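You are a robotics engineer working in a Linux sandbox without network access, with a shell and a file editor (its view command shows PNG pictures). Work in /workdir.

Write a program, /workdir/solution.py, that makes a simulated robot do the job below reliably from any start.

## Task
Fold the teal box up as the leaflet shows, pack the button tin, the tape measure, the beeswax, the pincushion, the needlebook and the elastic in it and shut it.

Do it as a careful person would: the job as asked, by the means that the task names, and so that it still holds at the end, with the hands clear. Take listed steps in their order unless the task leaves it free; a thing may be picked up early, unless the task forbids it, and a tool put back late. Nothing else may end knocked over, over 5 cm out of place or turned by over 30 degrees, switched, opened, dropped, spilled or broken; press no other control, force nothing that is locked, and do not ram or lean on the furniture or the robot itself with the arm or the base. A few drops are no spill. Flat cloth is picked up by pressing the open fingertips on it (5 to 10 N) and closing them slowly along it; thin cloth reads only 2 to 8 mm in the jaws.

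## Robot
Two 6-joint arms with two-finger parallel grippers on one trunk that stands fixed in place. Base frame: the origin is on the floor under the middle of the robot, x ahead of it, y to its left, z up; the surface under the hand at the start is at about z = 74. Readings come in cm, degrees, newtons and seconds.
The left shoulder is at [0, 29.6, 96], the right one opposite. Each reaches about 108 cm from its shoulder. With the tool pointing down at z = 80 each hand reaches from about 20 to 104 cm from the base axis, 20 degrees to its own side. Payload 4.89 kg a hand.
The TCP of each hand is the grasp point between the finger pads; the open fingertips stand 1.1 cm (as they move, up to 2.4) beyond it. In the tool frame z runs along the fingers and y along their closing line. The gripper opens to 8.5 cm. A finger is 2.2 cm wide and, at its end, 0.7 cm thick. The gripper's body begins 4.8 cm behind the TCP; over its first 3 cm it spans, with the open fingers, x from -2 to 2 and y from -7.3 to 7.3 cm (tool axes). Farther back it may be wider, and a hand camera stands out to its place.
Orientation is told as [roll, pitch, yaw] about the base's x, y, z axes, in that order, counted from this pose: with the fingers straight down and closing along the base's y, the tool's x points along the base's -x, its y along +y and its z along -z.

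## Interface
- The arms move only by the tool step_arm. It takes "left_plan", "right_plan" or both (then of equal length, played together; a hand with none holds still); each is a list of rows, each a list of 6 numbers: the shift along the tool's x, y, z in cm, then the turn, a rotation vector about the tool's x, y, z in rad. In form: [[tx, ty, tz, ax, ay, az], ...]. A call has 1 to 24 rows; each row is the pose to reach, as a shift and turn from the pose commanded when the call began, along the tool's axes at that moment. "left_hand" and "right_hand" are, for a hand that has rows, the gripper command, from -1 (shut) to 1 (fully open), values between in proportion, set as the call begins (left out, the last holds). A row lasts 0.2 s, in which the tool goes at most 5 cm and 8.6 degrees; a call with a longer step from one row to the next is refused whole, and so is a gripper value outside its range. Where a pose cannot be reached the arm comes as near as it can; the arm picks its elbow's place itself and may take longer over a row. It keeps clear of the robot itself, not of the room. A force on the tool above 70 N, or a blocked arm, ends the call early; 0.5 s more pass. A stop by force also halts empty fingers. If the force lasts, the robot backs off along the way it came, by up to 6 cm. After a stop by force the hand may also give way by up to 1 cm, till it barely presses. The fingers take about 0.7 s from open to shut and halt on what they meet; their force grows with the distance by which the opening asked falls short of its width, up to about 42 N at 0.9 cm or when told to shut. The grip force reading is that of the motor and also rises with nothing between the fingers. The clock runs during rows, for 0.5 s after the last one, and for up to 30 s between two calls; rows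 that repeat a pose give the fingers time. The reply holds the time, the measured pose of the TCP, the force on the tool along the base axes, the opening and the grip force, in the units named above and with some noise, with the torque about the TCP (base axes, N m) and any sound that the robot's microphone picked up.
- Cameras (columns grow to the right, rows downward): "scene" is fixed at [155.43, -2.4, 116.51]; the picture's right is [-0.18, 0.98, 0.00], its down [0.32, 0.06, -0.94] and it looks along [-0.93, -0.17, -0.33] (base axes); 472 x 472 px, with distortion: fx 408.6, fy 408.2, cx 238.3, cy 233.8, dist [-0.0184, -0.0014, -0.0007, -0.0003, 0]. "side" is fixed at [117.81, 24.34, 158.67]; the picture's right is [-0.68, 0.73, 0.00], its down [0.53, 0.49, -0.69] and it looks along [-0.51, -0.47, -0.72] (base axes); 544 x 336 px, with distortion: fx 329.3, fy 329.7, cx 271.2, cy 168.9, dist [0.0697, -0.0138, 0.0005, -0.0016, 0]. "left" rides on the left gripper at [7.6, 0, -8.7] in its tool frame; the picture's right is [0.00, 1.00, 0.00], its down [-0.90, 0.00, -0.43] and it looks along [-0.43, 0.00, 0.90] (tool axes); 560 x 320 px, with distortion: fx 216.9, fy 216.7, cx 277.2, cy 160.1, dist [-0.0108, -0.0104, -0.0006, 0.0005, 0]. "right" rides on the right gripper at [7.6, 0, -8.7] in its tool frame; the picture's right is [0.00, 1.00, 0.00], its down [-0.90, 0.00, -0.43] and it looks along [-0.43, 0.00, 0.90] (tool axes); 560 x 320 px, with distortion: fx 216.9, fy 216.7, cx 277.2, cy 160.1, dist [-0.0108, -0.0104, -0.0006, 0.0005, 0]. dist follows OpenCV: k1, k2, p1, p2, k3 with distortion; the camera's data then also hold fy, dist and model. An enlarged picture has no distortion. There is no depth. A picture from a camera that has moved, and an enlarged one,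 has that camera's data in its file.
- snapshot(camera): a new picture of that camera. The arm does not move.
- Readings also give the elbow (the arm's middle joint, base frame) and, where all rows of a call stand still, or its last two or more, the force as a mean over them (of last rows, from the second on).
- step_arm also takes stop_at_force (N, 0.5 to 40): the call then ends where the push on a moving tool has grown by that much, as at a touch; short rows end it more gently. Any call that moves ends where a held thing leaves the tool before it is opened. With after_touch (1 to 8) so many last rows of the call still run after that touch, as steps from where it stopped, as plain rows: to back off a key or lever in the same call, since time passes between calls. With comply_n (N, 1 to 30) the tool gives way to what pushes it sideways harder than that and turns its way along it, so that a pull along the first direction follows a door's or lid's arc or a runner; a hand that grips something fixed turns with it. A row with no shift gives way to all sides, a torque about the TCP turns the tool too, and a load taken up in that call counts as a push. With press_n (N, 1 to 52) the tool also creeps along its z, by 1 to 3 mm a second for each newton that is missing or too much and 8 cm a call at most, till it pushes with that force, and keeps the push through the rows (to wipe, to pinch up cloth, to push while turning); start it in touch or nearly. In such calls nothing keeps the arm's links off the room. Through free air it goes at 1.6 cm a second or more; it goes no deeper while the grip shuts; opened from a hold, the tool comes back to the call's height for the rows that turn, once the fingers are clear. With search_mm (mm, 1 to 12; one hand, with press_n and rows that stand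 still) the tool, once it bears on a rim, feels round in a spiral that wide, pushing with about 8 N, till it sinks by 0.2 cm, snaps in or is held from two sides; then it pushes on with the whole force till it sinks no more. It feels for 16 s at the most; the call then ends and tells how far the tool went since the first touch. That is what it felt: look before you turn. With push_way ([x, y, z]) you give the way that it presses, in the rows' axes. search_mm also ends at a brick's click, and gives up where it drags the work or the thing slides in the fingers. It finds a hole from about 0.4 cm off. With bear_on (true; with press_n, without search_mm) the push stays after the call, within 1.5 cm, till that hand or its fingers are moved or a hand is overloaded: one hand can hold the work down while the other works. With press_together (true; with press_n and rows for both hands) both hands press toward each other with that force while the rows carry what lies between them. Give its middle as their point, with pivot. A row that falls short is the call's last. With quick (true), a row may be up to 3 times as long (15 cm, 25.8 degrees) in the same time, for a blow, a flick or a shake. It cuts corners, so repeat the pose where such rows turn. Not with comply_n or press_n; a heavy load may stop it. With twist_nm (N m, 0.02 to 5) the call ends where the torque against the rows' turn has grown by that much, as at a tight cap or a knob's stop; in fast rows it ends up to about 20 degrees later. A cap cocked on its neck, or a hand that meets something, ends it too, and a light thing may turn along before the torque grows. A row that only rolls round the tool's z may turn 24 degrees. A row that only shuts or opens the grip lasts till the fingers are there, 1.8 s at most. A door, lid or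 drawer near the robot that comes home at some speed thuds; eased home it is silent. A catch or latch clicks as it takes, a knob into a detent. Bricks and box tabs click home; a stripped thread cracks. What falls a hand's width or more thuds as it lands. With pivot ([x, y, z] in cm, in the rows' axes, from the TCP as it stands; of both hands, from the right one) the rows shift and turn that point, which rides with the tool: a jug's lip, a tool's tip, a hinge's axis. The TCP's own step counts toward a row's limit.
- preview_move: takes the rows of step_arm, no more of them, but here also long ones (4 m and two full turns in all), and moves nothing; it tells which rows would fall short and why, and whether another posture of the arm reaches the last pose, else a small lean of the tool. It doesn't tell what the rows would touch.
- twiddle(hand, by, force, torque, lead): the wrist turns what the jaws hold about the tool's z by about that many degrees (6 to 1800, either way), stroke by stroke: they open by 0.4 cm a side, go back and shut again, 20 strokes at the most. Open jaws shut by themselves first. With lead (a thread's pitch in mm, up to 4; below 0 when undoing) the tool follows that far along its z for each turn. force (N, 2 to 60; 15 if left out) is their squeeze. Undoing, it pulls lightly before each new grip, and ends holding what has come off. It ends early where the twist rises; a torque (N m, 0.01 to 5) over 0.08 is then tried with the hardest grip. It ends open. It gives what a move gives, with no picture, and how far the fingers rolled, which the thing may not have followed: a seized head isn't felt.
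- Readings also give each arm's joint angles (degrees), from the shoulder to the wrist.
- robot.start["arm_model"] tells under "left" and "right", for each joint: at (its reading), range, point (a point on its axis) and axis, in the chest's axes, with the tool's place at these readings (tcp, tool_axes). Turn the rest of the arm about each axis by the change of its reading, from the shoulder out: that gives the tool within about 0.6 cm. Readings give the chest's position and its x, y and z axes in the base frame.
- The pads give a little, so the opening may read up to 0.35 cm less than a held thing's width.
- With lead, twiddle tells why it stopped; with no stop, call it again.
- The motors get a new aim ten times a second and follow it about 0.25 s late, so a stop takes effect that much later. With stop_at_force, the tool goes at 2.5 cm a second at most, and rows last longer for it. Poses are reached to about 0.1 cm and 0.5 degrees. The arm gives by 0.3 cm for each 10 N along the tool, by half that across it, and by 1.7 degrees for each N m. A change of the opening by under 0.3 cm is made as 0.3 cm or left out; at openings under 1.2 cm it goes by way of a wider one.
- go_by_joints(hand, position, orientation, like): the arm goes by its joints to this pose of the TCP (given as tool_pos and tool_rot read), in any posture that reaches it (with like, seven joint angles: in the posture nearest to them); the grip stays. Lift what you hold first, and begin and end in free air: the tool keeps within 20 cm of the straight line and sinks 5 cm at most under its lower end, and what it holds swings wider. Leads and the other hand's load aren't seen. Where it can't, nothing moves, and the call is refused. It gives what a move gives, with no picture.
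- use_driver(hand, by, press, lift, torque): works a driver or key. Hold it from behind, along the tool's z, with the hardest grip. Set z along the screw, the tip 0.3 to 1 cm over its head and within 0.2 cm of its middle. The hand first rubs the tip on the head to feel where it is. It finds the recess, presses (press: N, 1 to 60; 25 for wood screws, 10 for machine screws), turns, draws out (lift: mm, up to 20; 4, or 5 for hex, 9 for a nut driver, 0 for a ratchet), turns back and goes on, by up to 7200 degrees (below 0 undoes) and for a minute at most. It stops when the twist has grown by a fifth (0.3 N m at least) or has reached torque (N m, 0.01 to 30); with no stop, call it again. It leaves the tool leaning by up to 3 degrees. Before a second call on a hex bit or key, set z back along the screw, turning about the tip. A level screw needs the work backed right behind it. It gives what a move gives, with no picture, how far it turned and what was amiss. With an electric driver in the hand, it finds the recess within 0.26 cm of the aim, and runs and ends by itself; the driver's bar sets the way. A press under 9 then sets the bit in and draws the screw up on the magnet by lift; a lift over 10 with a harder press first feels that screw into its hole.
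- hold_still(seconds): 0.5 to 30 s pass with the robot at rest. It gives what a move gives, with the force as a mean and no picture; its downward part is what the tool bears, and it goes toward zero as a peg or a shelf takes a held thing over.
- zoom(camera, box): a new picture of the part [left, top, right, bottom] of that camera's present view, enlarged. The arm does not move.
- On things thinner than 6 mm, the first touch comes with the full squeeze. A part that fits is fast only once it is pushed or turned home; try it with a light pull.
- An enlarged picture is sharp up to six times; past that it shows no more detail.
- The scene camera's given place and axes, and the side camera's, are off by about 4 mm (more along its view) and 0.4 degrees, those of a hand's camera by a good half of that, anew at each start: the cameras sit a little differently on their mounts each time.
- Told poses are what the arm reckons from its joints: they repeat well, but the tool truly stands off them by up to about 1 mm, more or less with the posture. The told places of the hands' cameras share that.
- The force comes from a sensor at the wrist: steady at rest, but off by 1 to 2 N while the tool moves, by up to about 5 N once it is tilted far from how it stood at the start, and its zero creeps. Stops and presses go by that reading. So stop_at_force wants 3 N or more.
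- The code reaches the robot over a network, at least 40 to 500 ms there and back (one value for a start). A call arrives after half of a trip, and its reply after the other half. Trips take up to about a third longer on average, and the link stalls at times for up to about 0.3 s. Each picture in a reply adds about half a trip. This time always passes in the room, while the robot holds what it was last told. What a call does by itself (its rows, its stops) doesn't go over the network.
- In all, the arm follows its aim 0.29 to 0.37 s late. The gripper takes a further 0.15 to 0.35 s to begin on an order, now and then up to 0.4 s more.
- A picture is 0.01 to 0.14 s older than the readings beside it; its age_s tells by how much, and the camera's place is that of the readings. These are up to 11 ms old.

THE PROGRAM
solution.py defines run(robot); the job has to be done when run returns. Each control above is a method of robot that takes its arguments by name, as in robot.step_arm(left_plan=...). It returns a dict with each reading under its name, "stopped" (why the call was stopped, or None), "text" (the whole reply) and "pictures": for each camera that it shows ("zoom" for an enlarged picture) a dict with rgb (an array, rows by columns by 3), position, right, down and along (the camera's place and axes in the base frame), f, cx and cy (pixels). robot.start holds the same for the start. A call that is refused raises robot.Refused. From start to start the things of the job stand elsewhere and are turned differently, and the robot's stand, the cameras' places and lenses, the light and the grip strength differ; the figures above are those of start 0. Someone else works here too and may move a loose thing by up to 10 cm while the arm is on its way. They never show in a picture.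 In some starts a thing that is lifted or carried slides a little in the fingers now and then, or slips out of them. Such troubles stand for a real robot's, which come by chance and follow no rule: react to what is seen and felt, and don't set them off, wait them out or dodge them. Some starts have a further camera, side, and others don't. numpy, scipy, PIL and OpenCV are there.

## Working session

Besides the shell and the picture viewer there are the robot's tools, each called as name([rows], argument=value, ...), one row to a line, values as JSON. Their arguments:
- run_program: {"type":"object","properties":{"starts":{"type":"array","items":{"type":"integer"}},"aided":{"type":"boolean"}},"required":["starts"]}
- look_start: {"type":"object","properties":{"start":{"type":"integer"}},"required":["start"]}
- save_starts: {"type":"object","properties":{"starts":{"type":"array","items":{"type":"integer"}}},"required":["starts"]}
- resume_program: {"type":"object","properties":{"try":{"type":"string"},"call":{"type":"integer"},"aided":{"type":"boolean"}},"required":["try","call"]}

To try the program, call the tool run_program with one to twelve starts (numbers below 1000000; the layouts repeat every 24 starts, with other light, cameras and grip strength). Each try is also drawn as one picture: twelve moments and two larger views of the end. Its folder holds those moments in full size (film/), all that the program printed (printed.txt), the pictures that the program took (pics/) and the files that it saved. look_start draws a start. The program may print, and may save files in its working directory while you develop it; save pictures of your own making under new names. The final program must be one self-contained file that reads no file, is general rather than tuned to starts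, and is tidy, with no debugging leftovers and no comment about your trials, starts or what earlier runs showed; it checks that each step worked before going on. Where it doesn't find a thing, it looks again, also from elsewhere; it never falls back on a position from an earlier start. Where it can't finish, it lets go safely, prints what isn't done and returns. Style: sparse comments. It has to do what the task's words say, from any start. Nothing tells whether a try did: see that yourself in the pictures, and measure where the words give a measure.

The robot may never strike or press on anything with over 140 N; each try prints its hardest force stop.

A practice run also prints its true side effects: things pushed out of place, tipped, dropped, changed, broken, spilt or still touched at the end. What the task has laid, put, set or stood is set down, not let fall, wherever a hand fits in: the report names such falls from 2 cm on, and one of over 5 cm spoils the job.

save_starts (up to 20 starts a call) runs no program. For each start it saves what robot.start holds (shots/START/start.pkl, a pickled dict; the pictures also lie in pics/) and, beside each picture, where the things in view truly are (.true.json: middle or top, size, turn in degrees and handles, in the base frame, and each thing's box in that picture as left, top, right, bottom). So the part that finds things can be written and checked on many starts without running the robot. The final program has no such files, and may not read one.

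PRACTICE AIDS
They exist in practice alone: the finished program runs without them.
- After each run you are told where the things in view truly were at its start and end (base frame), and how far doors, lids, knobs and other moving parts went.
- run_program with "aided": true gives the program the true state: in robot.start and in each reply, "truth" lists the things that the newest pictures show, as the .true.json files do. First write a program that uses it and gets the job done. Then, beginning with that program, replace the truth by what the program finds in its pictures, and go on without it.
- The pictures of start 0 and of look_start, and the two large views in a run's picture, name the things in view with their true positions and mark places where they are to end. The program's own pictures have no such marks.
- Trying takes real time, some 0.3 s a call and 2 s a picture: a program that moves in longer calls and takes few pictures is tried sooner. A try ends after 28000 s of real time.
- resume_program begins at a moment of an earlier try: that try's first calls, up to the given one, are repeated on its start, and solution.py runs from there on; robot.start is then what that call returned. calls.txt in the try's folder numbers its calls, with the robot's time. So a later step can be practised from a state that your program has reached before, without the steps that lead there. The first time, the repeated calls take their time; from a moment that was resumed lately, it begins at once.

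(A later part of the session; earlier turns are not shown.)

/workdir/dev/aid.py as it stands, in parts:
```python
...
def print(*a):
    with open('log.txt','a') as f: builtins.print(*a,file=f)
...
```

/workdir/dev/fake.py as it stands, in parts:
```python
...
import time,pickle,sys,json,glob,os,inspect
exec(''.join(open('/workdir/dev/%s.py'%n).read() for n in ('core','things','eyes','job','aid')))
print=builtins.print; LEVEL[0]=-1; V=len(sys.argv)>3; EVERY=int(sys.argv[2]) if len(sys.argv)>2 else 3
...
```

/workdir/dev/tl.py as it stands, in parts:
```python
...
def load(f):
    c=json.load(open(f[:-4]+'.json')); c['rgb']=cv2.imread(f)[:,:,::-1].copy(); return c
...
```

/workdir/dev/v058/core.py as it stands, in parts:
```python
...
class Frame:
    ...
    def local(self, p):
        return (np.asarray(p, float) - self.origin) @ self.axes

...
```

run_program(starts=[17,14,6,8,1,3], aided=true)

```text
start 17: the program ran to its end; ended at 882 s after 366 calls; force stops 0; side effects: none; picture: runs/065_start17/film.png
truly, at the start (base frame, cm): teal box middle [60.7, 26.5, 74.3], turned 103.0 degrees; button tin middle [101.1, 43.2, 75.9], turned -135.0 degrees; teal box inside top [60.5, 26.5, 74.4], turned 103.0 degrees; tape measure middle [88.4, 43.2, 75.8], turned -135.0 degrees; beeswax middle [88.4, 55.9, 75.8], turned -135.0 degrees; pincushion middle [94.7, 36.8, 75.9], turned -135.0 degrees; needlebook middle [94.8, 49.5, 75.8], turned -131.0 degrees; elastic middle [82.0, 49.5, 75.8], turned -138.0 degrees; teal box left lid wing middle [41.4, 10.4, 74.3], turned to 0.0 degrees (shut 90.0, open 0.0); teal box left back ear middle [52.6, 12.0, 74.3], turned to 0.0 degrees (shut 90.0, open 0.0); teal box right side middle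 [57.9, 38.5, 74.3], turned to 0.0 degrees (shut 90.0, open 0.0); teal box right back ear middle [46.9, 35.9, 74.3], turned to 0.0 degrees (shut 90.0, open 0.0); teal box lid middle [39.2, 21.5, 74.3], turned to -0.0 degrees (shut 90.0, open 0.0); teal box back wall middle [49.7, 23.9, 74.3], turned to -0.0 degrees (shut 90.0, open 0.0); teal box right front ear middle [68.8, 41.1, 74.3], turned to -0.0 degrees (shut 90.0, open 0.0); teal box left side middle [63.5, 14.6, 74.3], turned to -0.0 degrees (shut 90.0, open 0.0)
truly, at the end (base frame, cm): teal box middle [52.7, 29.0, 74.3], turned 134.0 degrees; button tin middle [51.5, 35.4, 75.4], turned -59.0 degrees; teal box inside top [52.6, 28.9, 74.4], turned 134.0 degrees; tape measure middle [52.4, 29.1, 75.3], turned -104.0 degrees; beeswax middle [57.6, 25.5, 75.3], turned -167.0 degrees; pincushion middle [57.3, 30.9, 75.4], turned -97.0 degrees; needlebook middle [46.4, 29.7, 75.3], turned 4.0 degrees; elastic middle [52.2, 23.3, 75.3], turned -138.0 degrees; teal box right back ear middle [42.0, 28.0, 76.9], turned to 89.5 degrees (shut 90.0, open 0.0); teal box lid middle [52.2, 28.5, 79.4], turned to 93.4 degrees (shut 90.0, open 0.0); teal box right lid wing middle [46.1, 35.2, 77.4], turned to 96.9 degrees (shut 90.0, open 0.0); teal box back wall middle [46.4, 22.9, 76.9], turned to 87.7 degrees (shut 90.0, open 0.0); teal box right side middle [46.0, 35.9, 76.9], turned to 90.7 degrees (shut 90.0, open 0.0); teal box left back ear middle [51.4, 18.4, 76.9], turned to 89.6 degrees (shut 90.0, open 0.0); teal box left lid wing middle [58.7, 22.3, 77.4], turned to 95.9 degrees (shut 90.0, open 0.0); teal box left side middle [59.4, 22.1, 76.9], turned to 89.5 degrees (shut 90.0, open 0.0)
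truly, parts that move: teal box left lid wing turns from 90 (shut) to 0 (open) degrees: 0 at the start, 0 to 167.4 on the way, 95.9 at the end; teal box left back ear turns from 90 (shut) to 0 (open) degrees: 0 at the start, -40.4 to 167.4 on the way, 89.6 at the end; teal box right side turns from 90 (shut) to 0 (open) degrees: 0 at the start, 0 to 153.9 on the way, 90.7 at the end; teal box right back ear turns from 90 (shut) to 0 (open) degrees: 0 at the start, -55.2 to 168.8 on the way, 89.5 at the end; teal box lid turns from 90 (shut) to 0 (open) degrees: -0 at the start, -1.2 to 93.4 on the way, 93.4 at the end; teal box back wall turns from 90 (shut) to 0 (open) degrees: -0 at the start, -0 to 90.5 on the way, 87.7 at the end; teal box right front ear turns from 90 (shut) to 0 (open) degrees: -0 at the start, -55.2 to 166.3 on the way, 89.6 at the end; teal box left side turns from 90 (shut) to 0 (open) degrees: -0 at the start, -0 to 150 on the way, 89.5 at the end
END

start 14: the program ran to its end; ended at 792 s after 350 calls; force stops 0; side effects: none; picture: runs/065_start14/film.png
truly, at the start (base frame, cm): teal box middle [64.0, -13.4, 74.3], turned 78.0 degrees; button tin middle [102.0, -31.0, 75.9], turned -180.0 degrees; teal box inside top [63.9, -13.4, 74.4], turned 78.0 degrees; tape measure middle [93.0, -22.0, 75.8], turned -180.0 degrees; beeswax middle [102.0, -13.0, 75.8], turned -180.0 degrees; pincushion middle [93.0, -31.0, 75.9], turned -180.0 degrees; needlebook middle [102.0, -22.0, 75.8], turned -176.0 degrees; elastic middle [93.0, -13.0, 75.8], turned 177.0 degrees; helicopter leaflet middle [48.0, -48.9, 87.3], turned 0.0 degrees; lower rotor middle [62.5, -62.3, 74.7], turned 0.0 degrees; teal box right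 back ear middle [55.5, 0.9, 74.3], turned to 0.0 degrees (shut 90.0, open 0.0); helicopter frame middle [56.5, -68.5, 75.8], turned 0.0 degrees; teal box left side middle [61.5, -25.5, 74.3], turned to 0.0 degrees (shut 90.0, open 0.0); teal box right lid wing middle [44.4, 2.2, 74.3], turned to 0.0 degrees (shut 90.0, open 0.0); teal box right side middle [66.6, -1.4, 74.3], turned to 0.0 degrees (shut 90.0, open 0.0); teal box left back ear middle [50.5, -23.1, 74.3], turned to 0.0 degrees (shut 90.0, open 0.0)
truly, at the end (base frame, cm): teal box middle [60.2, -9.4, 74.3], turned 90.0 degrees; button tin middle [63.3, -14.5, 75.4], turned 180.0 degrees; teal box inside top [60.0, -9.4, 74.4], turned 90.0 degrees; tape measure middle [60.1, -9.8, 75.3], turned 173.0 degrees; beeswax middle [61.2, -3.4, 75.3], turned -132.0 degrees; pincushion middle [64.5, -7.7, 75.4], turned -127.0 degrees; needlebook middle [56.0, -14.3, 75.3], turned 41.0 degrees; elastic middle [55.9, -5.7, 75.3], turned -177.0 degrees; teal box left back ear middle [51.9, -16.1, 77.0], turned to 89.5 degrees (shut 90.0, open 0.0); teal box lid middle [59.5, -9.4, 79.4], turned to 93.2 degrees (shut 90.0, open 0.0); teal box left lid wing middle [59.8, -18.3, 77.4], turned to 97.0 degrees (shut 90.0, open 0.0); teal box back wall middle [51.5, -9.4, 76.9], turned to 87.7 degrees (shut 90.0, open 0.0); teal box left side middle [60.2, -19.1, 76.9], turned to 89.4 degrees (shut 90.0, open 0.0); teal box right back ear middle [51.9, -2.7, 76.9], turned to 89.5 degrees (shut 90.0, open 0.0); teal box wall top middle [68.6, -9.4, 79.6], turned to 83.7 degrees (shut 90.0, open 0.0); teal box left front ear middle [68.5, -16.1, 77.0], turned to 89.6 degrees (shut 90.0, open 0.0)
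truly, parts that move: teal box right back ear turns from 90 (shut) to 0 (open) degrees: 0 at the start, -48.3 to 167.5 on the way, 89.5 at the end; teal box left side turns from 90 (shut) to 0 (open) degrees: 0 at the start, 0 to 154.3 on the way, 89.4 at the end; teal box right lid wing turns from 90 (shut) to 0 (open) degrees: 0 at the start, -3.1 to 167.3 on the way, 96.2 at the end; teal box right side turns from 90 (shut) to 0 (open) degrees: 0 at the start, -1.4 to 152 on the way, 90 at the end; teal box left back ear turns from 90 (shut) to 0 (open) degrees: 0 at the start, -56.4 to 169.8 on the way, 89.5 at the end; teal box back wall turns from 90 (shut) to 0 (open) degrees: -0 at the start, -0 to 90.5 on the way, 87.7 at the end; teal box lid turns from 90 (shut) to 0 (open) degrees: -0 at the start, -1.1 to 93.2 on the way, 93.2 at the end; teal box lid flap turns from 90 (shut) to 0 (open) degrees: 0 at the start, 0 to 103.8 on the way, 86.6 at the end
END

start 6: the program ran to its end; ended at 849 s after 366 calls; force stops 0; side effects: none; picture: runs/065_start6/film.png
truly, at the start (base frame, cm): teal box middle [62.8, -22.0, 74.3], turned 105.0 degrees; button tin middle [102.0, -36.0, 75.9], turned -180.0 degrees; teal box inside top [62.7, -22.0, 74.4], turned 105.0 degrees; tape measure middle [93.0, -27.0, 75.8], turned -180.0 degrees; beeswax middle [102.0, -18.0, 75.8], turned -180.0 degrees; pincushion middle [93.0, -36.0, 75.9], turned -180.0 degrees; needlebook middle [102.0, -27.0, 75.8], turned -176.0 degrees; elastic middle [93.0, -18.0, 75.8], turned 177.0 degrees; helicopter leaflet middle [48.0, -53.9, 87.3], turned 0.0 degrees; teal box left lid wing middle [44.1, -38.7, 74.3], turned to 0.0 degrees (shut 90.0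, open 0.0); teal box left back ear middle [55.2, -36.8, 74.3], turned to 0.0 degrees (shut 90.0, open 0.0); teal box lid middle [41.5, -27.8, 74.3], turned to 0.0 degrees (shut 90.0, open 0.0); teal box back wall middle [51.9, -24.9, 74.3], turned to -0.0 degrees (shut 90.0, open 0.0); teal box lid flap middle [31.5, -30.5, 74.3], turned to 0.0 degrees (shut 90.0, open 0.0); teal box left side middle [66.1, -33.9, 74.3], turned to 0.0 degrees (shut 90.0, open 0.0); teal box right lid wing middle [38.2, -17.0, 74.3], turned to 0.0 degrees (shut 90.0, open 0.0)
truly, at the end (base frame, cm): teal box middle [60.5, -14.4, 74.3], turned 90.0 degrees; button tin middle [64.0, -19.8, 75.4], turned 171.0 degrees; teal box inside top [60.4, -14.4, 74.4], turned 90.0 degrees; tape measure middle [60.6, -14.6, 75.3], turned 177.0 degrees; beeswax middle [61.7, -8.5, 75.3], turned -128.0 degrees; pincushion middle [65.2, -12.5, 75.4], turned -127.0 degrees; needlebook middle [56.3, -19.3, 75.3], turned 42.0 degrees; elastic middle [56.2, -10.5, 75.3], turned -176.0 degrees; teal box left back ear middle [52.2, -21.1, 76.9], turned to 89.5 degrees (shut 90.0, open 0.0); teal box lid middle [59.8, -14.4, 79.4], turned to 93.7 degrees (shut 90.0, open 0.0); teal box left lid wing middle [60.2, -23.2, 77.3], turned to 101.0 degrees (shut 90.0, open 0.0); teal box back wall middle [51.8, -14.4, 76.9], turned to 87.7 degrees (shut 90.0, open 0.0); teal box left side middle [60.6, -24.0, 76.9], turned to 89.5 degrees (shut 90.0, open 0.0); teal box right back ear middle [52.2, -7.7, 76.9], turned to 89.5 degrees (shut 90.0, open 0.0); teal box wall top middle [68.9, -14.3, 79.6], turned to 83.9 degrees (shut 90.0, open 0.0); teal box left front ear middle [68.9, -21.1, 76.9], turned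 to 89.6 degrees (shut 90.0, open 0.0)
truly, parts that move: teal box left lid wing turns from 90 (shut) to 0 (open) degrees: 0 at the start, 0 to 171.1 on the way, 101 at the end; teal box left back ear turns from 90 (shut) to 0 (open) degrees: 0 at the start, -66.8 to 167.9 on the way, 89.5 at the end; teal box lid turns from 90 (shut) to 0 (open) degrees: 0 at the start, -1.2 to 93.7 on the way, 93.7 at the end; teal box back wall turns from 90 (shut) to 0 (open) degrees: -0 at the start, -0 to 90.5 on the way, 87.7 at the end; teal box lid flap turns from 90 (shut) to 0 (open) degrees: 0 at the start, 0 to 103.8 on the way, 86.1 at the end; teal box left side turns from 90 (shut) to 0 (open) degrees: 0 at the start, 0 to 157.4 on the way, 89.5 at the end; teal box right lid wing turns from 90 (shut) to 0 (open) degrees: 0 at the start, -3.5 to 166.6 on the way, 95.9 at the end; teal box right side turns from 90 (shut) to 0 (open) degrees: 0 at the start, -1 to 151.7 on the way, 90 at the end
END

start 8: the program ran to its end; ended at 951 s after 396 calls; force stops 0; side effects: none; picture: runs/065_start8/film.png
truly, at the start (base frame, cm): teal box middle [68.4, -23.3, 74.3], turned 80.0 degrees; button tin middle [107.0, -36.0, 75.9], turned -180.0 degrees; teal box inside top [68.2, -23.3, 74.4], turned 80.0 degrees; tape measure middle [98.0, -27.0, 75.8], turned -180.0 degrees; beeswax middle [107.0, -18.0, 75.8], turned -180.0 degrees; pincushion middle [98.0, -36.0, 75.9], turned -180.0 degrees; needlebook middle [107.0, -27.0, 75.8], turned -176.0 degrees; elastic middle [98.0, -18.0, 75.8], turned 177.0 degrees; helicopter leaflet middle [53.0, -53.9, 87.3], turned 0.0 degrees; teal box left back ear middle [55.1, -33.4, 74.3],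 turned to 0.0 degrees (shut 90.0, open 0.0); teal box left side middle [66.2, -35.4, 74.3], turned to 0.0 degrees (shut 90.0, open 0.0); teal box left lid wing middle [44.3, -30.4, 74.3], turned to 0.0 degrees (shut 90.0, open 0.0); lower rotor middle [67.5, -67.3, 74.7], turned 0.0 degrees; teal box left front ear middle [77.3, -37.4, 74.3], turned to -0.0 degrees (shut 90.0, open 0.0); teal box back wall middle [57.3, -21.3, 74.3], turned to -0.0 degrees (shut 90.0, open 0.0); teal box right lid wing middle [48.3, -8.2, 74.3], turned to 0.0 degrees (shut 90.0, open 0.0)
truly, at the end (base frame, cm): teal box middle [62.4, -14.5, 74.3], turned 89.0 degrees; button tin middle [65.7, -19.9, 75.4], turned 167.0 degrees; teal box inside top [62.2, -14.5, 74.4], turned 89.0 degrees; tape measure middle [62.2, -14.9, 75.3], turned 177.0 degrees; beeswax middle [63.6, -8.4, 75.3], turned -129.0 degrees; pincushion middle [67.1, -12.8, 75.4], turned -131.0 degrees; needlebook middle [58.3, -19.2, 75.3], turned 40.0 degrees; elastic middle [58.0, -10.7, 75.3], turned -178.0 degrees; teal box left back ear middle [54.0, -21.1, 76.9], turned to 89.5 degrees (shut 90.0, open 0.0); teal box lid middle [61.7, -14.5, 79.4], turned to 93.4 degrees (shut 90.0, open 0.0); teal box left lid wing middle [61.9, -23.3, 77.4], turned to 99.7 degrees (shut 90.0, open 0.0); teal box back wall middle [53.6, -14.4, 76.9], turned to 87.7 degrees (shut 90.0, open 0.0); teal box left side middle [62.3, -24.2, 76.9], turned to 89.5 degrees (shut 90.0, open 0.0); teal box right back ear middle [54.1, -7.7, 76.9], turned to 89.5 degrees (shut 90.0, open 0.0); teal box wall top middle [70.8, -14.6, 79.6], turned to 85.4 degrees (shut 90.0, open 0.0); teal box left front ear middle [70.7, -21.3, 76.9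], turned to 89.6 degrees (shut 90.0, open 0.0)
truly, parts that move: teal box left back ear turns from 90 (shut) to 0 (open) degrees: 0 at the start, -75.1 to 167.8 on the way, 89.5 at the end; teal box left side turns from 90 (shut) to 0 (open) degrees: 0 at the start, 0 to 159.9 on the way, 89.5 at the end; teal box left lid wing turns from 90 (shut) to 0 (open) degrees: 0 at the start, 0 to 169.3 on the way, 99.7 at the end; teal box left front ear turns from 90 (shut) to 0 (open) degrees: -0 at the start, -75.1 to 169.7 on the way, 89.6 at the end; teal box back wall turns from 90 (shut) to 0 (open) degrees: -0 at the start, -0 to 90.5 on the way, 87.7 at the end; teal box right lid wing turns from 90 (shut) to 0 (open) degrees: 0 at the start, -3.6 to 167 on the way, 98.5 at the end; teal box right back ear turns from 90 (shut) to 0 (open) degrees: 0 at the start, -52.9 to 165.9 on the way, 89.5 at the end; teal box right side turns from 90 (shut) to 0 (open) degrees: 0 at the start, -1.2 to 153.3 on the way, 90 at the end
END

start 1: the program ran to its end; ended at 926 s after 366 calls; force stops 0; side effects: none; picture: runs/065_start1/film.png
truly, at the start (base frame, cm): teal box middle [59.8, -15.9, 74.3], turned 123.0 degrees; button tin middle [107.0, -31.0, 75.9], turned -180.0 degrees; teal box inside top [59.6, -16.0, 74.5], turned 123.0 degrees; tape measure middle [98.0, -22.0, 75.8], turned -180.0 degrees; beeswax middle [107.0, -13.0, 75.8], turned -180.0 degrees; pincushion middle [98.0, -31.0, 75.9], turned -180.0 degrees; needlebook middle [107.0, -22.0, 75.8], turned -176.0 degrees; elastic middle [98.0, -13.0, 75.8], turned 177.0 degrees; helicopter leaflet middle [53.0, -48.9, 87.3], turned 0.0 degrees; teal box left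 back ear middle [57.1, -32.3, 74.4], turned to 0.0 degrees (shut 90.0, open 0.0); teal box left lid wing middle [47.1, -37.6, 74.4], turned to 0.1 degrees (shut 90.0, open 0.0); teal box back wall middle [50.3, -22.1, 74.4], turned to 0.1 degrees (shut 90.0, open 0.0); teal box right front ear middle [62.5, 0.6, 74.3], turned to 0.0 degrees (shut 90.0, open 0.0); teal box lid middle [41.3, -28.0, 74.4], turned to 0.0 degrees (shut 90.0, open 0.0); teal box left side middle [66.5, -26.2, 74.4], turned to -0.0 degrees (shut 90.0, open 0.0); teal box right side middle [53.1, -5.6, 74.3], turned to 0.0 degrees (shut 90.0, open 0.0)
truly, at the end (base frame, cm): teal box middle [62.7, -9.5, 74.3], turned 89.0 degrees; button tin middle [65.7, -14.5, 75.4], turned 167.0 degrees; teal box inside top [62.5, -9.5, 74.4], turned 89.0 degrees; tape measure middle [62.5, -9.9, 75.3], turned 177.0 degrees; beeswax middle [63.7, -4.0, 75.3], turned -138.0 degrees; pincushion middle [67.1, -7.8, 75.4], turned -136.0 degrees; needlebook middle [58.8, -14.3, 75.3], turned 40.0 degrees; elastic middle [58.3, -5.7, 75.3], turned -178.0 degrees; teal box left back ear middle [54.2, -16.2, 76.9], turned to 89.5 degrees (shut 90.0, open 0.0); teal box lid middle [62.0, -9.5, 79.4], turned to 93.5 degrees (shut 90.0, open 0.0); teal box left lid wing middle [62.1, -18.5, 77.3], turned to 97.7 degrees (shut 90.0, open 0.0); teal box back wall middle [53.9, -9.4, 76.9], turned to 87.7 degrees (shut 90.0, open 0.0); teal box left side middle [62.5, -19.2, 76.9], turned to 89.6 degrees (shut 90.0, open 0.0); teal box right back ear middle [54.4, -2.8, 76.9], turned to 89.5 degrees (shut 90.0, open 0.0); teal box wall top middle [71.0, -9.7, 79.6], turned to 82.9 degrees (shut 90.0, open 0.0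); teal box left front ear middle [70.9, -16.4, 76.9], turned to 89.6 degrees (shut 90.0, open 0.0)
truly, parts that move: teal box left back ear turns from 90 (shut) to 0 (open) degrees: 0 at the start, -70.2 to 167.1 on the way, 89.5 at the end; teal box left lid wing turns from 90 (shut) to 0 (open) degrees: 0.1 at the start, 0.1 to 169.9 on the way, 97.7 at the end; teal box back wall turns from 90 (shut) to 0 (open) degrees: 0.1 at the start, -0 to 90.5 on the way, 87.7 at the end; teal box right front ear turns from 90 (shut) to 0 (open) degrees: 0 at the start, -48.2 to 170.3 on the way, 89.6 at the end; teal box lid turns from 90 (shut) to 0 (open) degrees: 0 at the start, -1.2 to 93.5 on the way, 93.5 at the end; teal box left side turns from 90 (shut) to 0 (open) degrees: -0 at the start, -0 to 158.4 on the way, 89.6 at the end; teal box right side turns from 90 (shut) to 0 (open) degrees: 0 at the start, -1.5 to 151.9 on the way, 90.8 at the end; teal box right back ear turns from 90 (shut) to 0 (open) degrees: 0 at the start, -48.1 to 167.5 on the way, 89.5 at the end
END

start 3: the program ran to its end; ended at 837 s after 363 calls; force stops 0; side effects: none; picture: runs/065_start3/film.png
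truly, at the start (base frame, cm): teal box middle [58.4, -15.7, 74.3], turned 116.0 degrees; button tin middle [102.0, -31.0, 75.9], turned 180.0 degrees; teal box inside top [58.2, -15.7, 74.4], turned 116.0 degrees; tape measure middle [93.0, -22.0, 75.8], turned 180.0 degrees; beeswax middle [102.0, -13.0, 75.8], turned 180.0 degrees; pincushion middle [93.0, -31.0, 75.9], turned 180.0 degrees; needlebook middle [102.0, -22.1, 75.8], turned -176.0 degrees; elastic middle [93.0, -13.0, 75.8], turned 177.0 degrees; helicopter leaflet middle [48.0, -48.9, 87.3], turned 0.0 degrees; teal box left lid wing middle [43.2, -35.7, 74.4], turned to 0.1 degrees (shut 90.0, open 0.0); teal box left back ear middle [53.7, -31.7, 74.3], turned to 0.0 degrees (shut 90.0, open 0.0); teal box lid middle [38.5, -25.4, 74.4], turned to 0.2 degrees (shut 90.0, open 0.0); teal box lid flap middle [29.3, -30.0, 74.5], turned to -0.0 degrees (shut 90.0, open 0.0); teal box back wall middle [48.2, -20.7, 74.3], turned to 0.3 degrees (shut 90.0, open 0.0); teal box left side middle [63.8, -26.7, 74.3], turned to -0.0 degrees (shut 90.0, open 0.0); teal box right side middle [52.9, -4.6, 74.3], turned to 0.0 degrees (shut 90.0, open 0.0)
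truly, at the end (base frame, cm): teal box middle [60.5, -9.4, 74.3], turned 90.0 degrees; button tin middle [63.7, -14.6, 75.4], turned -179.0 degrees; teal box inside top [60.3, -9.4, 74.4], turned 90.0 degrees; tape measure middle [60.4, -9.8, 75.3], turned 174.0 degrees; beeswax middle [61.6, -3.6, 75.3], turned -131.0 degrees; pincushion middle [65.1, -7.6, 75.4], turned -127.0 degrees; needlebook middle [56.5, -14.4, 75.3], turned 41.0 degrees; elastic middle [56.1, -5.7, 75.3], turned -176.0 degrees; teal box left back ear middle [52.1, -16.1, 76.9], turned to 89.5 degrees (shut 90.0, open 0.0); teal box lid middle [59.7, -9.4, 79.5], turned to 92.9 degrees (shut 90.0, open 0.0); teal box left lid wing middle [60.1, -18.4, 77.4], turned to 95.8 degrees (shut 90.0, open 0.0); teal box back wall middle [51.7, -9.4, 76.9], turned to 87.7 degrees (shut 90.0, open 0.0); teal box left side middle [60.5, -19.0, 76.9], turned to 89.6 degrees (shut 90.0, open 0.0); teal box right back ear middle [52.1, -2.7, 76.9], turned to 89.5 degrees (shut 90.0, open 0.0); teal box wall top middle [68.8, -9.4, 79.6], turned to 82.8 degrees (shut 90.0, open 0.0); teal box left front ear middle [68.8, -16.1, 76.9], turned to 89.6 degrees (shut 90.0, open 0.0)
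truly, parts that move: teal box left lid wing turns from 90 (shut) to 0 (open) degrees: 0.1 at the start, 0.1 to 167.5 on the way, 95.8 at the end; teal box left back ear turns from 90 (shut) to 0 (open) degrees: 0 at the start, -64.3 to 166.9 on the way, 89.5 at the end; teal box lid turns from 90 (shut) to 0 (open) degrees: 0.2 at the start, -1.1 to 92.9 on the way, 92.9 at the end; teal box lid flap turns from 90 (shut) to 0 (open) degrees: -0 at the start, -0 to 102.7 on the way, 86.8 at the end; teal box back wall turns from 90 (shut) to 0 (open) degrees: 0.3 at the start, -0.1 to 90.5 on the way, 87.7 at the end; teal box left side turns from 90 (shut) to 0 (open) degrees: -0 at the start, -0 to 156.7 on the way, 89.6 at the end; teal box right side turns from 90 (shut) to 0 (open) degrees: 0 at the start, -0.9 to 152 on the way, 90.5 at the end; teal box right front ear turns from 90 (shut) to 0 (open) degrees: -0 at the start, -48.2 to 166.8 on the way, 89.6 at the end
END
```

```bash
cd /workdir; mkdir -p dev/v065; cp dev/{core,things,eyes,job,aid}.py dev/v065/; for d in runs/065_*; do echo == $d; grep -v 'click\|^[0-9]* things\| ground \| gripped \| [lr] \(shut\|pulled\|pushed\|seat\|height\|set\|lid60\|in\|flap\) ' $d/log.txt | cut -c1-150; done
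```

```text
== runs/065_start1
25 t48  0.00 [35.9 -9.5] 7.4  
35 t68  0.00 [36.1 -8.6] 0.9  
49 t108  0.02 [36.  -8.5] 1.4 P=90 ERR [0.02 0.34] 0.6
66 t149  0.02 [36.  -8.8] 0.6 PF=0(-22) PB=-22 
76 t182  0.02 [35.9 -8.8] 0.7 PF=0(-22) N=94 
96 t241  0.00 [35.9 -9. ] 0.5 PF=0(-22) NF=91 NB=92 
124 t317  0.00 [36.  -8.6] 1.2 PF=91 PB=90 N=88 
134 t343  0.00 [36.2 -5.7] -0.2 NB=88 
145 t373  0.00 [36.2 -6. ] -0.4 FW=32 
156 t400  0.00 [36.3 -8.4] 0.6  
167 t435  0.00 [36.3 -8.7] 0.4 FW=49 WT=83 IW=0(25) 
 ! 175 stopped in row 4 (right hand): the held thing left the tool']
188 t485  0.00 [36.7 -8.6] 1.6 FW=91 WT=90(77) IW=90(102) 
193 t499  0.00 [36.6 -8.7] 0.8 WT=90(83) IW=90(96) N=92 
206 t529  0.00 [36.1 -8.7] 0.9 TIP=23 BW=0(23) ERR [0.31 0.02] 1.3
215 t558  0.01 [36.2 -8.6] 0.9 BW=0(24) NW=101 ERR [ 0.39 -0.14] -1.5
230 t598  0.00 [36.2 -8.6] 1.0 BW=0(24) PW=99 ERR [0.38 0.14] 1.2
239 t625  0.00 [36.3 -8.6] 1.0 BW=0(24) FL=51 ERR [0.52 0.1 ] 1.2
248 t648  0.00 [ 36.4 -11.4] -0.8 TIP=0 BW=24 FL=43(49) 
267 t693  0.00 [ 36.3 -11.3] -0.4 WT=90(83) IW=90(96) BW=18 
282 t723  0.01 [ 36.3 -11.2] -0.4 WT=90(83) IW=90(96) 
299 t771  0.01 [ 36.3 -11.2] -0.4 WT=90(83) IW=90(96) 
314 t804  0.01 [ 36.3 -11.2] -0.4 WT=90(83) IW=90(96) 
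329 t839  0.01 [ 36.3 -11.2] -0.5 WT=90(83) IW=90(96) PW=95 
344 t869  0.01 [ 36.4 -11.2] -0.4 WT=90(83) IW=90(96) 
366 t926  0.03 [ 36.8 -11.2] -0.5 WT=90(83) BW=90 LID=87(94) FL=90 
The box is folded, packed and shut.
== runs/065_start14
25 t42  0.00 [39.8 -9.1] -1.1  
39 t77  0.02 [39.8 -9.2] -0.9 P=87 
55 t116  0.02 [39.8 -9.4] -1.6 PF=0(-22) PB=-25(-21) N=90(87) ERR [-0.06 -0.31] -0.6
75 t171  0.00 [39.8 -9.3] -1.3 PF=0(-21) N=86 NF=91 NB=90 
101 t237  0.00 [39.8 -9. ] -0.7 PF=83(88) PB=89 
111 t261  0.00 [39.4 -6.1] -1.1  
121 t286  0.01 [39.3 -6.1] -1.1 FW=32 
132 t310  0.00 [39.3 -8.5] 0.5  
143 t341  0.00 [39.2 -8.6] 0.4 FW=51 WT=76 IW=0(23) P=91(87) 
 ! 153 stopped in row 4 (right hand): the held thing left the tool']
165 t389  0.00 [39.6 -8.5] 1.0 FW=88 WT=93(79) IW=90(100) 
170 t402  0.00 [39.6 -8.8] 0.4 WT=93(84) IW=90(96) N=91 
183 t429  0.00 [39.3 -8.7] 0.4 TIP=25 BW=0(24) PF=90 ERR [ 0.35 -0.06] 1.3
192 t454  0.00 [39.2 -8.8] 0.3 BW=0(24) NW=100 ERR [ 0.26 -0.33] -1.9
207 t492  0.00 [39.2 -8.7] 0.5 BW=0(24) PW=99 ERR [0.31 0.11] 1.4
215 t515  0.00 [39.3 -8.7] 0.6 BW=0(24) FL=51 ERR [0.4  0.11] 1.5
225 t538  0.00 [ 39.5 -11.1] -0.0 TIP=0 BW=24 
244 t574  0.00 [ 39.3 -11.2] 0.1 WT=90(84) IW=90(96) PW=95 
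pack the tape measure: it is not where it was
266 t611  0.00 [ 39.4 -11.2] 0.1 WT=90(84) IW=90(96) 
283 t654  0.00 [ 39.4 -11.2] 0.1 WT=90(84) IW=90(96) 
298 t682  0.00 [ 39.3 -11.3] 0.1 WT=90(84) IW=90(96) 
313 t714  0.00 [ 39.4 -11.2] 0.1 WT=90(84) IW=90(96) 
328 t739  0.00 [ 39.4 -11.2] 0.1 WT=90(84) IW=90(96) 
350 t791  0.02 [ 39.7 -11.2] 0.4 WT=90(84) BW=88 LID=88(93) FL=90 
The box is folded, packed and shut.
== runs/065_start17
25 t49  0.00 [ 37.  -12.9] -6.9  
34 t68  0.00 [ 36.5 -12.3] -3.8  
43 t87  0.00 [ 36.4 -12.1] -3.0  
57 t124  0.02 [ 36.5 -12.3] -2.9 P=88 
73 t168  0.02 [ 36.3 -12.2] -2.9 PF=0(-27) PB=-26 N=85 
93 t224  0.00 [ 36.3 -12.3] -2.9 PF=0(-27) NF=90 NB=91 
119 t296  0.00 [ 36.6 -12. ] -2.9 PF=91 PB=90 
129 t320  0.00 [36.2 -6. ] -0.9  
139 t347  0.00 [36.3 -6. ] -0.8 FW=32 
149 t371  0.00 [ 36.3 -11.5] -1.2 PF=86 
160 t404  0.00 [ 36.5 -11.4] -0.6 FW=49 WT=81 IW=0(24) 
175 t439  0.00 [ 36.4 -11.5] -0.8 FW=89 WT=90(77) IW=90(102) N=90 
180 t452  0.00 [ 36.4 -11.4] -0.6  
194 t482  0.00 [ 36.2 -11.4] -0.8 TIP=26 BW=0(25) PF=90 ERR [ 0.51 -0.08] -1.7
208 t521  0.00 [ 36.1 -11.6] -1.0 BW=0(25) NW=99 ERR [ 0.35 -0.28] -1.9
223 t561  0.00 [ 36.2 -11.5] -0.6 BW=0(25) PW=99 ERR [0.39 0.09] 1.5
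231 t586  0.00 [ 36.1 -11.5] -0.6 BW=0(25) FL=53(50) ERR [0.34 0.1 ] 1.4
240 t608  0.00 [36.6 -8.6] -0.1 TIP=0 BW=24 
259 t647  0.00 [36.4 -8.6] -0.1  
pack the tape measure: it is not where it was
281 t688  0.00 [36.5 -8.6] -0.2  
299 t733  0.00 [36.5 -8.6] -0.1  
314 t762  0.00 [36.4 -8.6] -0.1  
330 t798  0.00 [36.5 -8.7] -0.1  
345 t826  0.00 [36.5 -8.7] -0.1  
366 t882  0.00 [36.9 -8.5] -0.6 BW=87 LID=93 FL=90 
The box is folded, packed and shut.
== runs/065_start3
25 t43  0.00 [38.5 -9.4] 5.9  
35 t62  0.00 [38.9 -8.6] 0.9  
49 t97  0.03 [38.8 -8.4] 1.5 P=89(86) ERR [-0.21  0.4 ] 0.9
64 t137  0.02 [38.9 -8.7] 0.8 PF=0(-22) PB=-23 N=90 
 ! 82 stopped in row 6 (right hand): the held thing left the tool']
86 t195  0.00 [38.9 -8.7] 0.8 PF=0(-22) NF=91 NB=93 
112 t265  0.00 [38.8 -8.6] 0.8 PF=90 PB=88 
122 t288  0.00 [39.  -5.6] -0.1 NF=86(89) 
132 t314  0.00 [39.  -5.6] -0.2 FW=32 NF=89 
142 t337  0.00 [38.9 -8.5] 0.6  
154 t371  0.00 [39.1 -8.7] 0.8 FW=54 WT=75 IW=0(23) 
174 t416  0.00 [39.5 -8.6] 1.9 FW=90 WT=90(75) IW=90(104) P=93(88) 
180 t430  0.00 [39.4 -8.8] 1.0 WT=90(83) IW=90(96) 
193 t457  0.00 [39.1 -8.6] 1.4 TIP=25 BW=0(24) ERR [0.29 0.16] 1.8
202 t482  0.00 [39.1 -8.6] 1.2 BW=0(24) NW=99 ERR [ 0.3  -0.09] -1.6
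217 t520  0.00 [39.1 -8.5] 1.4 BW=0(24) PW=99 ERR [0.25 0.24] 1.3
227 t542  0.00 [39.1 -8.5] 1.4 BW=0(24) ERR [0.25 0.19] 1.6
236 t567  0.00 [39.2 -8.5] 1.3 BW=0(24) FL=53 ERR [0.37 0.19] 1.5
246 t592  0.00 [ 39.3 -11.2] 0.1 TIP=0 BW=24 
264 t628  0.00 [ 39.4 -11.2] 0.2 WT=90(83) IW=90(96) 
279 t655  0.00 [ 39.4 -11.2] 0.2 WT=90(83) IW=90(96) PW=96 
296 t697  0.00 [ 39.4 -11.2] 0.2 WT=90(83) IW=90(96) 
311 t726  0.00 [ 39.4 -11.2] 0.2 WT=90(83) IW=90(96) 
326 t758  0.00 [ 39.3 -11.2] 0.2 WT=90(83) IW=90(96) 
341 t784  0.00 [ 39.4 -11.3] 0.1 WT=90(83) IW=90(96) 
363 t837  0.00 [ 39.5 -11.2] 0.3 WT=90(83) BW=90 LID=90 FL=90 
The box is folded, packed and shut.
== runs/065_start6
25 t43  0.00 [39.  -9.3] 3.1  
34 t62  0.00 [38.9 -8.5] 0.5  
48 t99  0.03 [38.8 -8.5] 1.2 P=89 ERR [-0.17  0.37] 0.6
63 t139  0.02 [38.8 -8.8] 0.4 PF=0(-21) PB=-23 N=90 
85 t195  0.00 [38.9 -8.9] 0.5 PF=0(-21) NF=91 NB=90 
112 t264  0.00 [38.9 -8.7] 0.7 PF=91 PB=88 
122 t287  0.00 [38.9 -5.5] 0.3  ERR [-0.12  0.25] 0.5
132 t313  0.00 [38.9 -5.7] -0.1 FW=32 PF=86 
142 t337  0.00 [39.  -8.4] 1.1 NF=87 
153 t370  0.00 [39.  -8.6] 0.6 FW=53 WT=77 IW=0(24) 
 ! 161 stopped in row 4 (right hand): the held thing left the tool']
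174 t416  0.00 [39.2 -8.6] 1.5 FW=88 WT=90(76) IW=90(103) 
179 t429  0.00 [39.2 -8.8] 0.8 WT=90(84) IW=90(95) P=95(89) 
192 t457  0.00 [38.9 -8.7] 0.8 TIP=26 BW=0(25) P=90 PF=90 ERR [0.28 0.05] 1.1
fold the right wing: the finger came down on the card
199 t473  0.00 [39.  -8.7] 1.0 TIP=0 BW=23 
213 t512  0.00 [38.9 -8.6] 0.9 TIP=25 BW=0(24) NW=103 ERR [ 0.18 -0.09] -1.6
229 t552  0.01 [39.  -8.7] 1.2 BW=0(24) PW=99 ERR [0.27 0.17] 1.3
237 t576  0.01 [39.  -8.7] 1.1 BW=0(24) FL=52 ERR [0.29 0.14] 1.2
246 t599  0.00 [ 39.2 -11.2] 0.1 TIP=0 BW=24 
265 t636  0.00 [ 39.2 -11. ] 0.3 WT=90(84) IW=90(95) 
280 t664  0.00 [ 39.2 -11. ] 0.3 WT=90(84) IW=90(95) PW=95 
298 t708  0.00 [ 39.2 -11. ] 0.4 WT=90(84) IW=90(95) 
314 t737  0.00 [ 39.2 -11. ] 0.3 WT=90(84) IW=90(95) 
329 t769  0.00 [ 39.2 -11. ] 0.4 WT=90(84) IW=90(95) 
344 t797  0.00 [ 39.2 -11. ] 0.4 WT=90(84) IW=90(95) 
366 t849  0.00 [ 39.6 -11.2] 0.3 WT=90(84) BW=88 LID=92 FL=90 
The box is folded, packed and shut.
== runs/065_start8
25 t44  0.00 [37.1 -9.8] -1.4  
34 t62  0.00 [36.1 -8.3] 0.0  
48 t98  0.03 [36.1 -8.5] 0.2 P=88 
65 t138  0.00 [35.9 -8.5] -0.2 PF=0(-24) PB=-27 
75 t168  0.01 [35.9 -8.4] -0.1 PF=0(-24) N=16(0) 
85 t201  0.02 [35.9 -8.5] -0.2 PF=0(-24) N=95 
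105 t257  0.00 [36.  -8.6] -0.3 PF=0(-24) N=89 NF=85(90) NB=92 
131 t326  0.00 [35.9 -8.4] -0.1 PF=90 PB=88 NF=85(90) 
141 t351  0.00 [36.4 -5.8] -0.5 PF=86 
151 t378  0.00 [36.3 -5.7] -0.6 FW=31 NF=90 
161 t401  0.00 [36.2 -8.4] 1.0  
172 t434  0.00 [36.2 -8.6] 0.8 FW=52 WT=76 IW=0(23) 
 ! 178 stopped in row 2 (right hand): the held thing left the tool']
 ! 181 stopped in row 4 (right hand): the held thing left the tool']
194 t485  0.00 [36.6 -8.5] 1.3 FW=90 WT=90(79) IW=90(100) PF=81(90) 
200 t499  0.00 [36.4 -8.6] 1.0 P=95(89) PF=81(90) ERR [-0.26 -0.18] -0.4
213 t526  0.00 [36.2 -8.5] 1.2 TIP=25 BW=0(24) P=90 PF=90 ERR [ 0.21 -0.01] 1.3
225 t552  0.00 [36.1 -8.6] 1.1 BW=0(24) ERR [ 0.13 -0.22] -1.7
235 t582  0.00 [36.1 -8.5] 1.0 BW=0(24) NW=103 ERR [ 0.1  -0.18] -1.7
250 t621  0.00 [36.3 -8.7] 1.2 BW=0(24) PW=20(0) ERR [0.28 0.05] 1.1
260 t652  0.00 [36.3 -8.7] 1.3 BW=0(24) PW=101 ERR [0.23 0.12] 1.6
269 t677  0.00 [36.3 -8.7] 1.2 BW=0(24) FL=52 ERR [0.25 0.04] 1.0
278 t700  0.00 [ 36.4 -11.2] -0.1 TIP=0 BW=24 FL=48 
298 t738  0.00 [ 36.5 -11.2] -0.1  
313 t765  0.00 [ 36.5 -11.2] -0.1 PW=97 
330 t808  0.00 [ 36.5 -11.2] -0.1  
345 t837  0.00 [ 36.4 -11.2] -0.2 BW=20 
360 t869  0.00 [ 36.4 -11.2] -0.1  
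375 t897  0.00 [ 36.4 -11.2] -0.2  
396 t951  0.01 [ 36.6 -11.3] -0.4 BW=89 LID=88(93) FL=90 
The box is folded, packed and shut.
```

```bash
cd /workdir; sed -n 190,203p runs/065_start6/calls.txt | cut -c1-330; echo; sed -n 212,226p runs/065_start8/calls.txt | cut -c1-330; ls runs/065_start6 runs/065_start6/film | head -80
```

```text
190 455.3 s step_arm
191 457.1 s step_arm
192 457.2 s snapshot
193 460.5 s step_arm
194 462.1 s step_arm
195 464.9 s step_arm
196 467.6 s step_arm
197 471.2 s step_arm
198 472.7 s step_arm
199 472.9 s snapshot
200 477.7 s step_arm
201 480.2 s step_arm
202 481.6 s step_arm
203 483.0 s step_arm

212 526.5 s step_arm
213 526.6 s snapshot
214 529.9 s step_arm
215 531.5 s step_arm
216 533.5 s step_arm
217 534.6 s step_arm
218 535.8 s step_arm
219 537.0 s step_arm
220 542.5 s step_arm
221 543.5 s step_arm
222 547.1 s hold_still
223 550.0 s step_arm
224 552.0 s step_arm
225 552.1 s snapshot
226 555.2 s step_arm
runs/065_start6:
L002.pkl
L002.png
L003.pkl
L003.png
L004.pkl
L004.png
L006.pkl
L006.png
L008.pkl
L008.png
L010.pkl
L010.png
L012.pkl
L012.png
L025.pkl
L025.png
L034.pkl
L034.png
L048.pkl
L048.png
L063.pkl
L063.png
L085.pkl
L085.png
L112.pkl
L112.png
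L122.pkl
L122.png
L132.pkl
L132.png
L142.pkl
L142.png
L153.pkl
L153.png
L174.pkl
L174.png
L179.pkl
L179.png
L192.pkl
L192.png
L199.pkl
L199.png
L213.pkl
L213.png
L229.pkl
L229.png
L237.pkl
L237.png
L246.pkl
L246.png
L250.pkl
L250.png
L252.pkl
L252.png
L255.pkl
L255.png
L265.pkl
L265.png
L267.pkl
L267.png
L270.pkl
L270.png
L280.pkl
L280.png
L284.pkl
L284.png
L287.pkl
L287.png
L298.pkl
L298.png
L301.pkl
L301.png
L304.pkl
L304.png
L314.pkl
L314.png
L316.pkl
L316.png
L319.pkl
```

View /workdir/runs/065_start6/film.png

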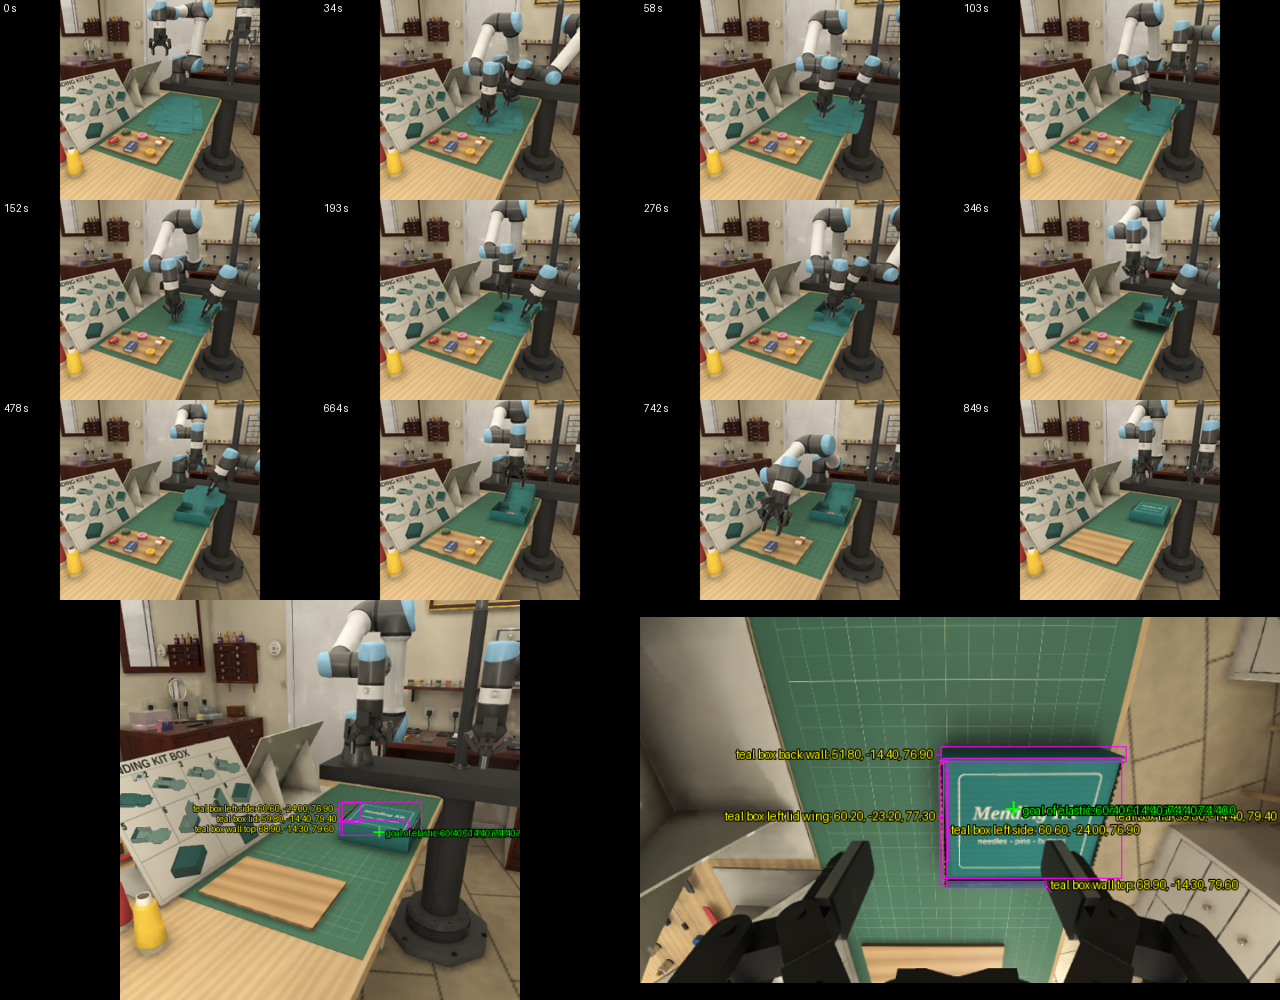

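```bash
cd /workdir; cat > dev/t14.py <<'P'
exec(''.join(open('/workdir/dev/%s.py'%n).read() for n in ('core','things','eyes')))
import pickle,glob,sys
np.set_printoptions(precision=2,suppress=True,linewidth=200)
for d in sorted(glob.glob('/workdir/runs/%s_*'%sys.argv[1])):
    for f in sorted(glob.glob(d+'/S*.pkl')):
        S=pickle.load(open(f,'rb')); st=S['state']
        if st[4]<8: continue
        L=pickle.load(open(f.replace('/S','/L'),'rb')); T={t['name']:t for t in L['truth']}; b=Frame(st[:3],st[3]); o=[]
        for n,k in (('left lid wing','NW'),('right lid wing','PW'),('lid','LID'),('lid flap','FL'),('back wall','BW')):
            if 'teal box '+n in T: o.append('%s %s'%(k,b.local(T['teal box '+n]['pivot'])-[0,0,.15]))
        print(d[-8:],f[-7:-4],L['cam'],'z %.2f'%st[2],' '.join(o))
P
python3 dev/t14.py 065
```

```text
5_start1 206 right z 74.10 NW [-22.1   -9.16   0.05] PW [-22.1    9.24   0.05] LID [-13.9    0.05   0.05] FL [-30.2    0.03   0.05] BW [-8.6   0.09  0.05]
5_start1 215 right z 74.10 NW [-22.06  -9.12   0.05] PW [-22.16   9.28   0.05] LID [-13.96   0.09   0.05] FL [-30.26   0.07   0.05] BW [-8.66  0.03  0.05]
5_start1 230 left z 74.10 NW [-22.08  -9.31   0.05] PW [-22.13   9.09   0.05] LID [-13.96  -0.12   0.05] FL [-30.26  -0.1    0.05] BW [-8.66 -0.09  0.05]
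5_start1 239 left z 74.10 NW [-22.23  -9.26   0.05] PW [-22.27   9.15   0.05] LID [-14.1   -0.07   0.05] FL [-30.4   -0.04   0.05] BW [-8.8  -0.04  0.05]
_start14 183 right z 74.09 NW [-22.06  -9.17   0.06] PW [-22.08   9.23   0.06] LID [-13.87   0.14   0.06] FL [-30.17   0.02   0.06] BW [-8.57  0.14  0.06]
_start14 192 right z 74.09 NW [-21.95  -9.07   0.06] PW [-22.02   9.33   0.06] LID [-13.78   0.16   0.06] FL [-30.08  -0.     0.06] BW [-8.49  0.18  0.06]
_start14 207 left z 74.09 NW [-21.94  -9.31   0.06] PW [-22.04   9.09   0.06] LID [-13.84  -0.01   0.06] FL [-30.14  -0.11   0.06] BW [-8.54 -0.02  0.06]
_start14 215 left z 74.09 NW [-22.05  -9.26   0.06] PW [-22.11   9.14   0.06] LID [-13.93   0.02   0.06] FL [-30.23  -0.05   0.06] BW [-8.63  0.    0.06]
_start17 194 left z 74.11 NW [-22.19  -9.29   0.04] PW [-22.17   9.17   0.04] LID [-14.01  -0.08   0.04] FL [-30.35  -0.03   0.04] BW [-8.71 -0.06  0.04]
_start17 208 right z 74.11 NW [-21.93  -9.1    0.04] PW [-22.05   9.29   0.04] LID [-13.85   0.06   0.04] FL [-30.19   0.06   0.04] BW [-8.55  0.11  0.04]
_start17 223 left z 74.11 NW [-22.06  -9.17   0.04] PW [-22.05   9.22   0.04] LID [-13.85   0.     0.04] FL [-30.19  -0.03   0.04] BW [-8.55  0.01  0.04]
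_start17 231 left z 74.11 NW [-22.02  -9.18   0.04] PW [-22.02   9.21   0.04] LID [-13.82  -0.     0.04] FL [-30.15  -0.04   0.04] BW [-8.51  0.01  0.04]
5_start3 193 right z 74.12 NW [-21.99  -9.18   0.03] PW [-21.94   9.22   0.03] LID [-13.76   0.02   0.03] FL [-30.07   0.02   0.03] BW [-8.46 -0.01  0.03]
5_start3 202 right z 74.12 NW [-21.98  -9.16   0.03] PW [-21.99   9.14   0.03] LID [-13.78  -0.03   0.03] FL [-30.08   0.01   0.03] BW [-8.48 -0.04  0.03]
5_start3 217 left z 74.12 NW [-22.    -9.34   0.03] PW [-21.94   9.06   0.03] LID [-13.77  -0.15   0.03] FL [-30.07  -0.04   0.03] BW [-8.47 -0.18  0.03]
5_start3 227 left z 74.12 NW [-22.01  -9.23   0.03] PW [-21.96   9.08   0.03] LID [-13.78  -0.13   0.03] FL [-30.09  -0.03   0.03] BW [-8.48 -0.06  0.03]
5_start3 236 left z 74.12 NW [-22.12  -9.25   0.03] PW [-21.99   9.15   0.03] LID [-13.9   -0.14   0.03] FL [-30.21  -0.07   0.03] BW [-8.6  -0.06  0.03]
5_start6 192 right z 74.04 NW [-21.94  -9.2    0.11] PW [-21.97   9.2    0.11] LID [-13.81  -0.02   0.11] FL [-30.11  -0.08   0.11] BW [-8.51  0.    0.11]
5_start6 213 right z 74.04 NW [-21.85  -9.22   0.11] PW [-21.96   9.18   0.11] LID [-13.7   -0.05   0.11] FL [-30.01  -0.09   0.11] BW [-8.4  -0.03  0.11]
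5_start6 229 left z 74.04 NW [-21.99  -9.33   0.11] PW [-22.     9.07   0.11] LID [-13.79  -0.1    0.11] FL [-30.1   -0.06   0.11] BW [-8.49 -0.11  0.11]
5_start6 237 left z 74.04 NW [-21.99  -9.22   0.11] PW [-21.93   9.08   0.11] LID [-13.81  -0.08   0.11] FL [-30.12  -0.06   0.11] BW [-8.51 -0.08  0.11]
5_start8 213 right z 74.10 NW [-21.87  -9.13   0.05] PW [-21.97   9.27   0.05] LID [-13.72   0.04   0.05] FL [-30.02   0.     0.05] BW [-8.42  0.05  0.05]
5_start8 225 right z 74.10 NW [-21.79  -9.12   0.05] PW [-21.83   9.28   0.05] LID [-13.66   0.07   0.05] FL [-29.96  -0.     0.05] BW [-8.36  0.09  0.05]
5_start8 235 right z 74.10 NW [-21.76  -9.18   0.05] PW [-21.81   9.22   0.05] LID [-13.63   0.01   0.05] FL [-29.93  -0.07   0.05] BW [-8.33  0.04  0.05]
5_start8 250 left z 74.10 NW [-21.96  -9.28   0.05] PW [-21.97   9.12   0.05] LID [-13.81  -0.01   0.05] FL [-30.12  -0.05   0.05] BW [-8.51  0.01  0.05]
5_start8 260 left z 74.10 NW [-21.91  -9.28   0.05] PW [-21.99   9.12   0.05] LID [-13.75  -0.03   0.05] FL [-30.05  -0.04   0.05] BW [-8.45 -0.02  0.05]
5_start8 269 left z 74.10 NW [-21.93  -9.18   0.05] PW [-22.01   9.12   0.05] LID [-13.77  -0.02   0.05] FL [-30.07  -0.04   0.05] BW [-8.47 -0.01  0.05]
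```

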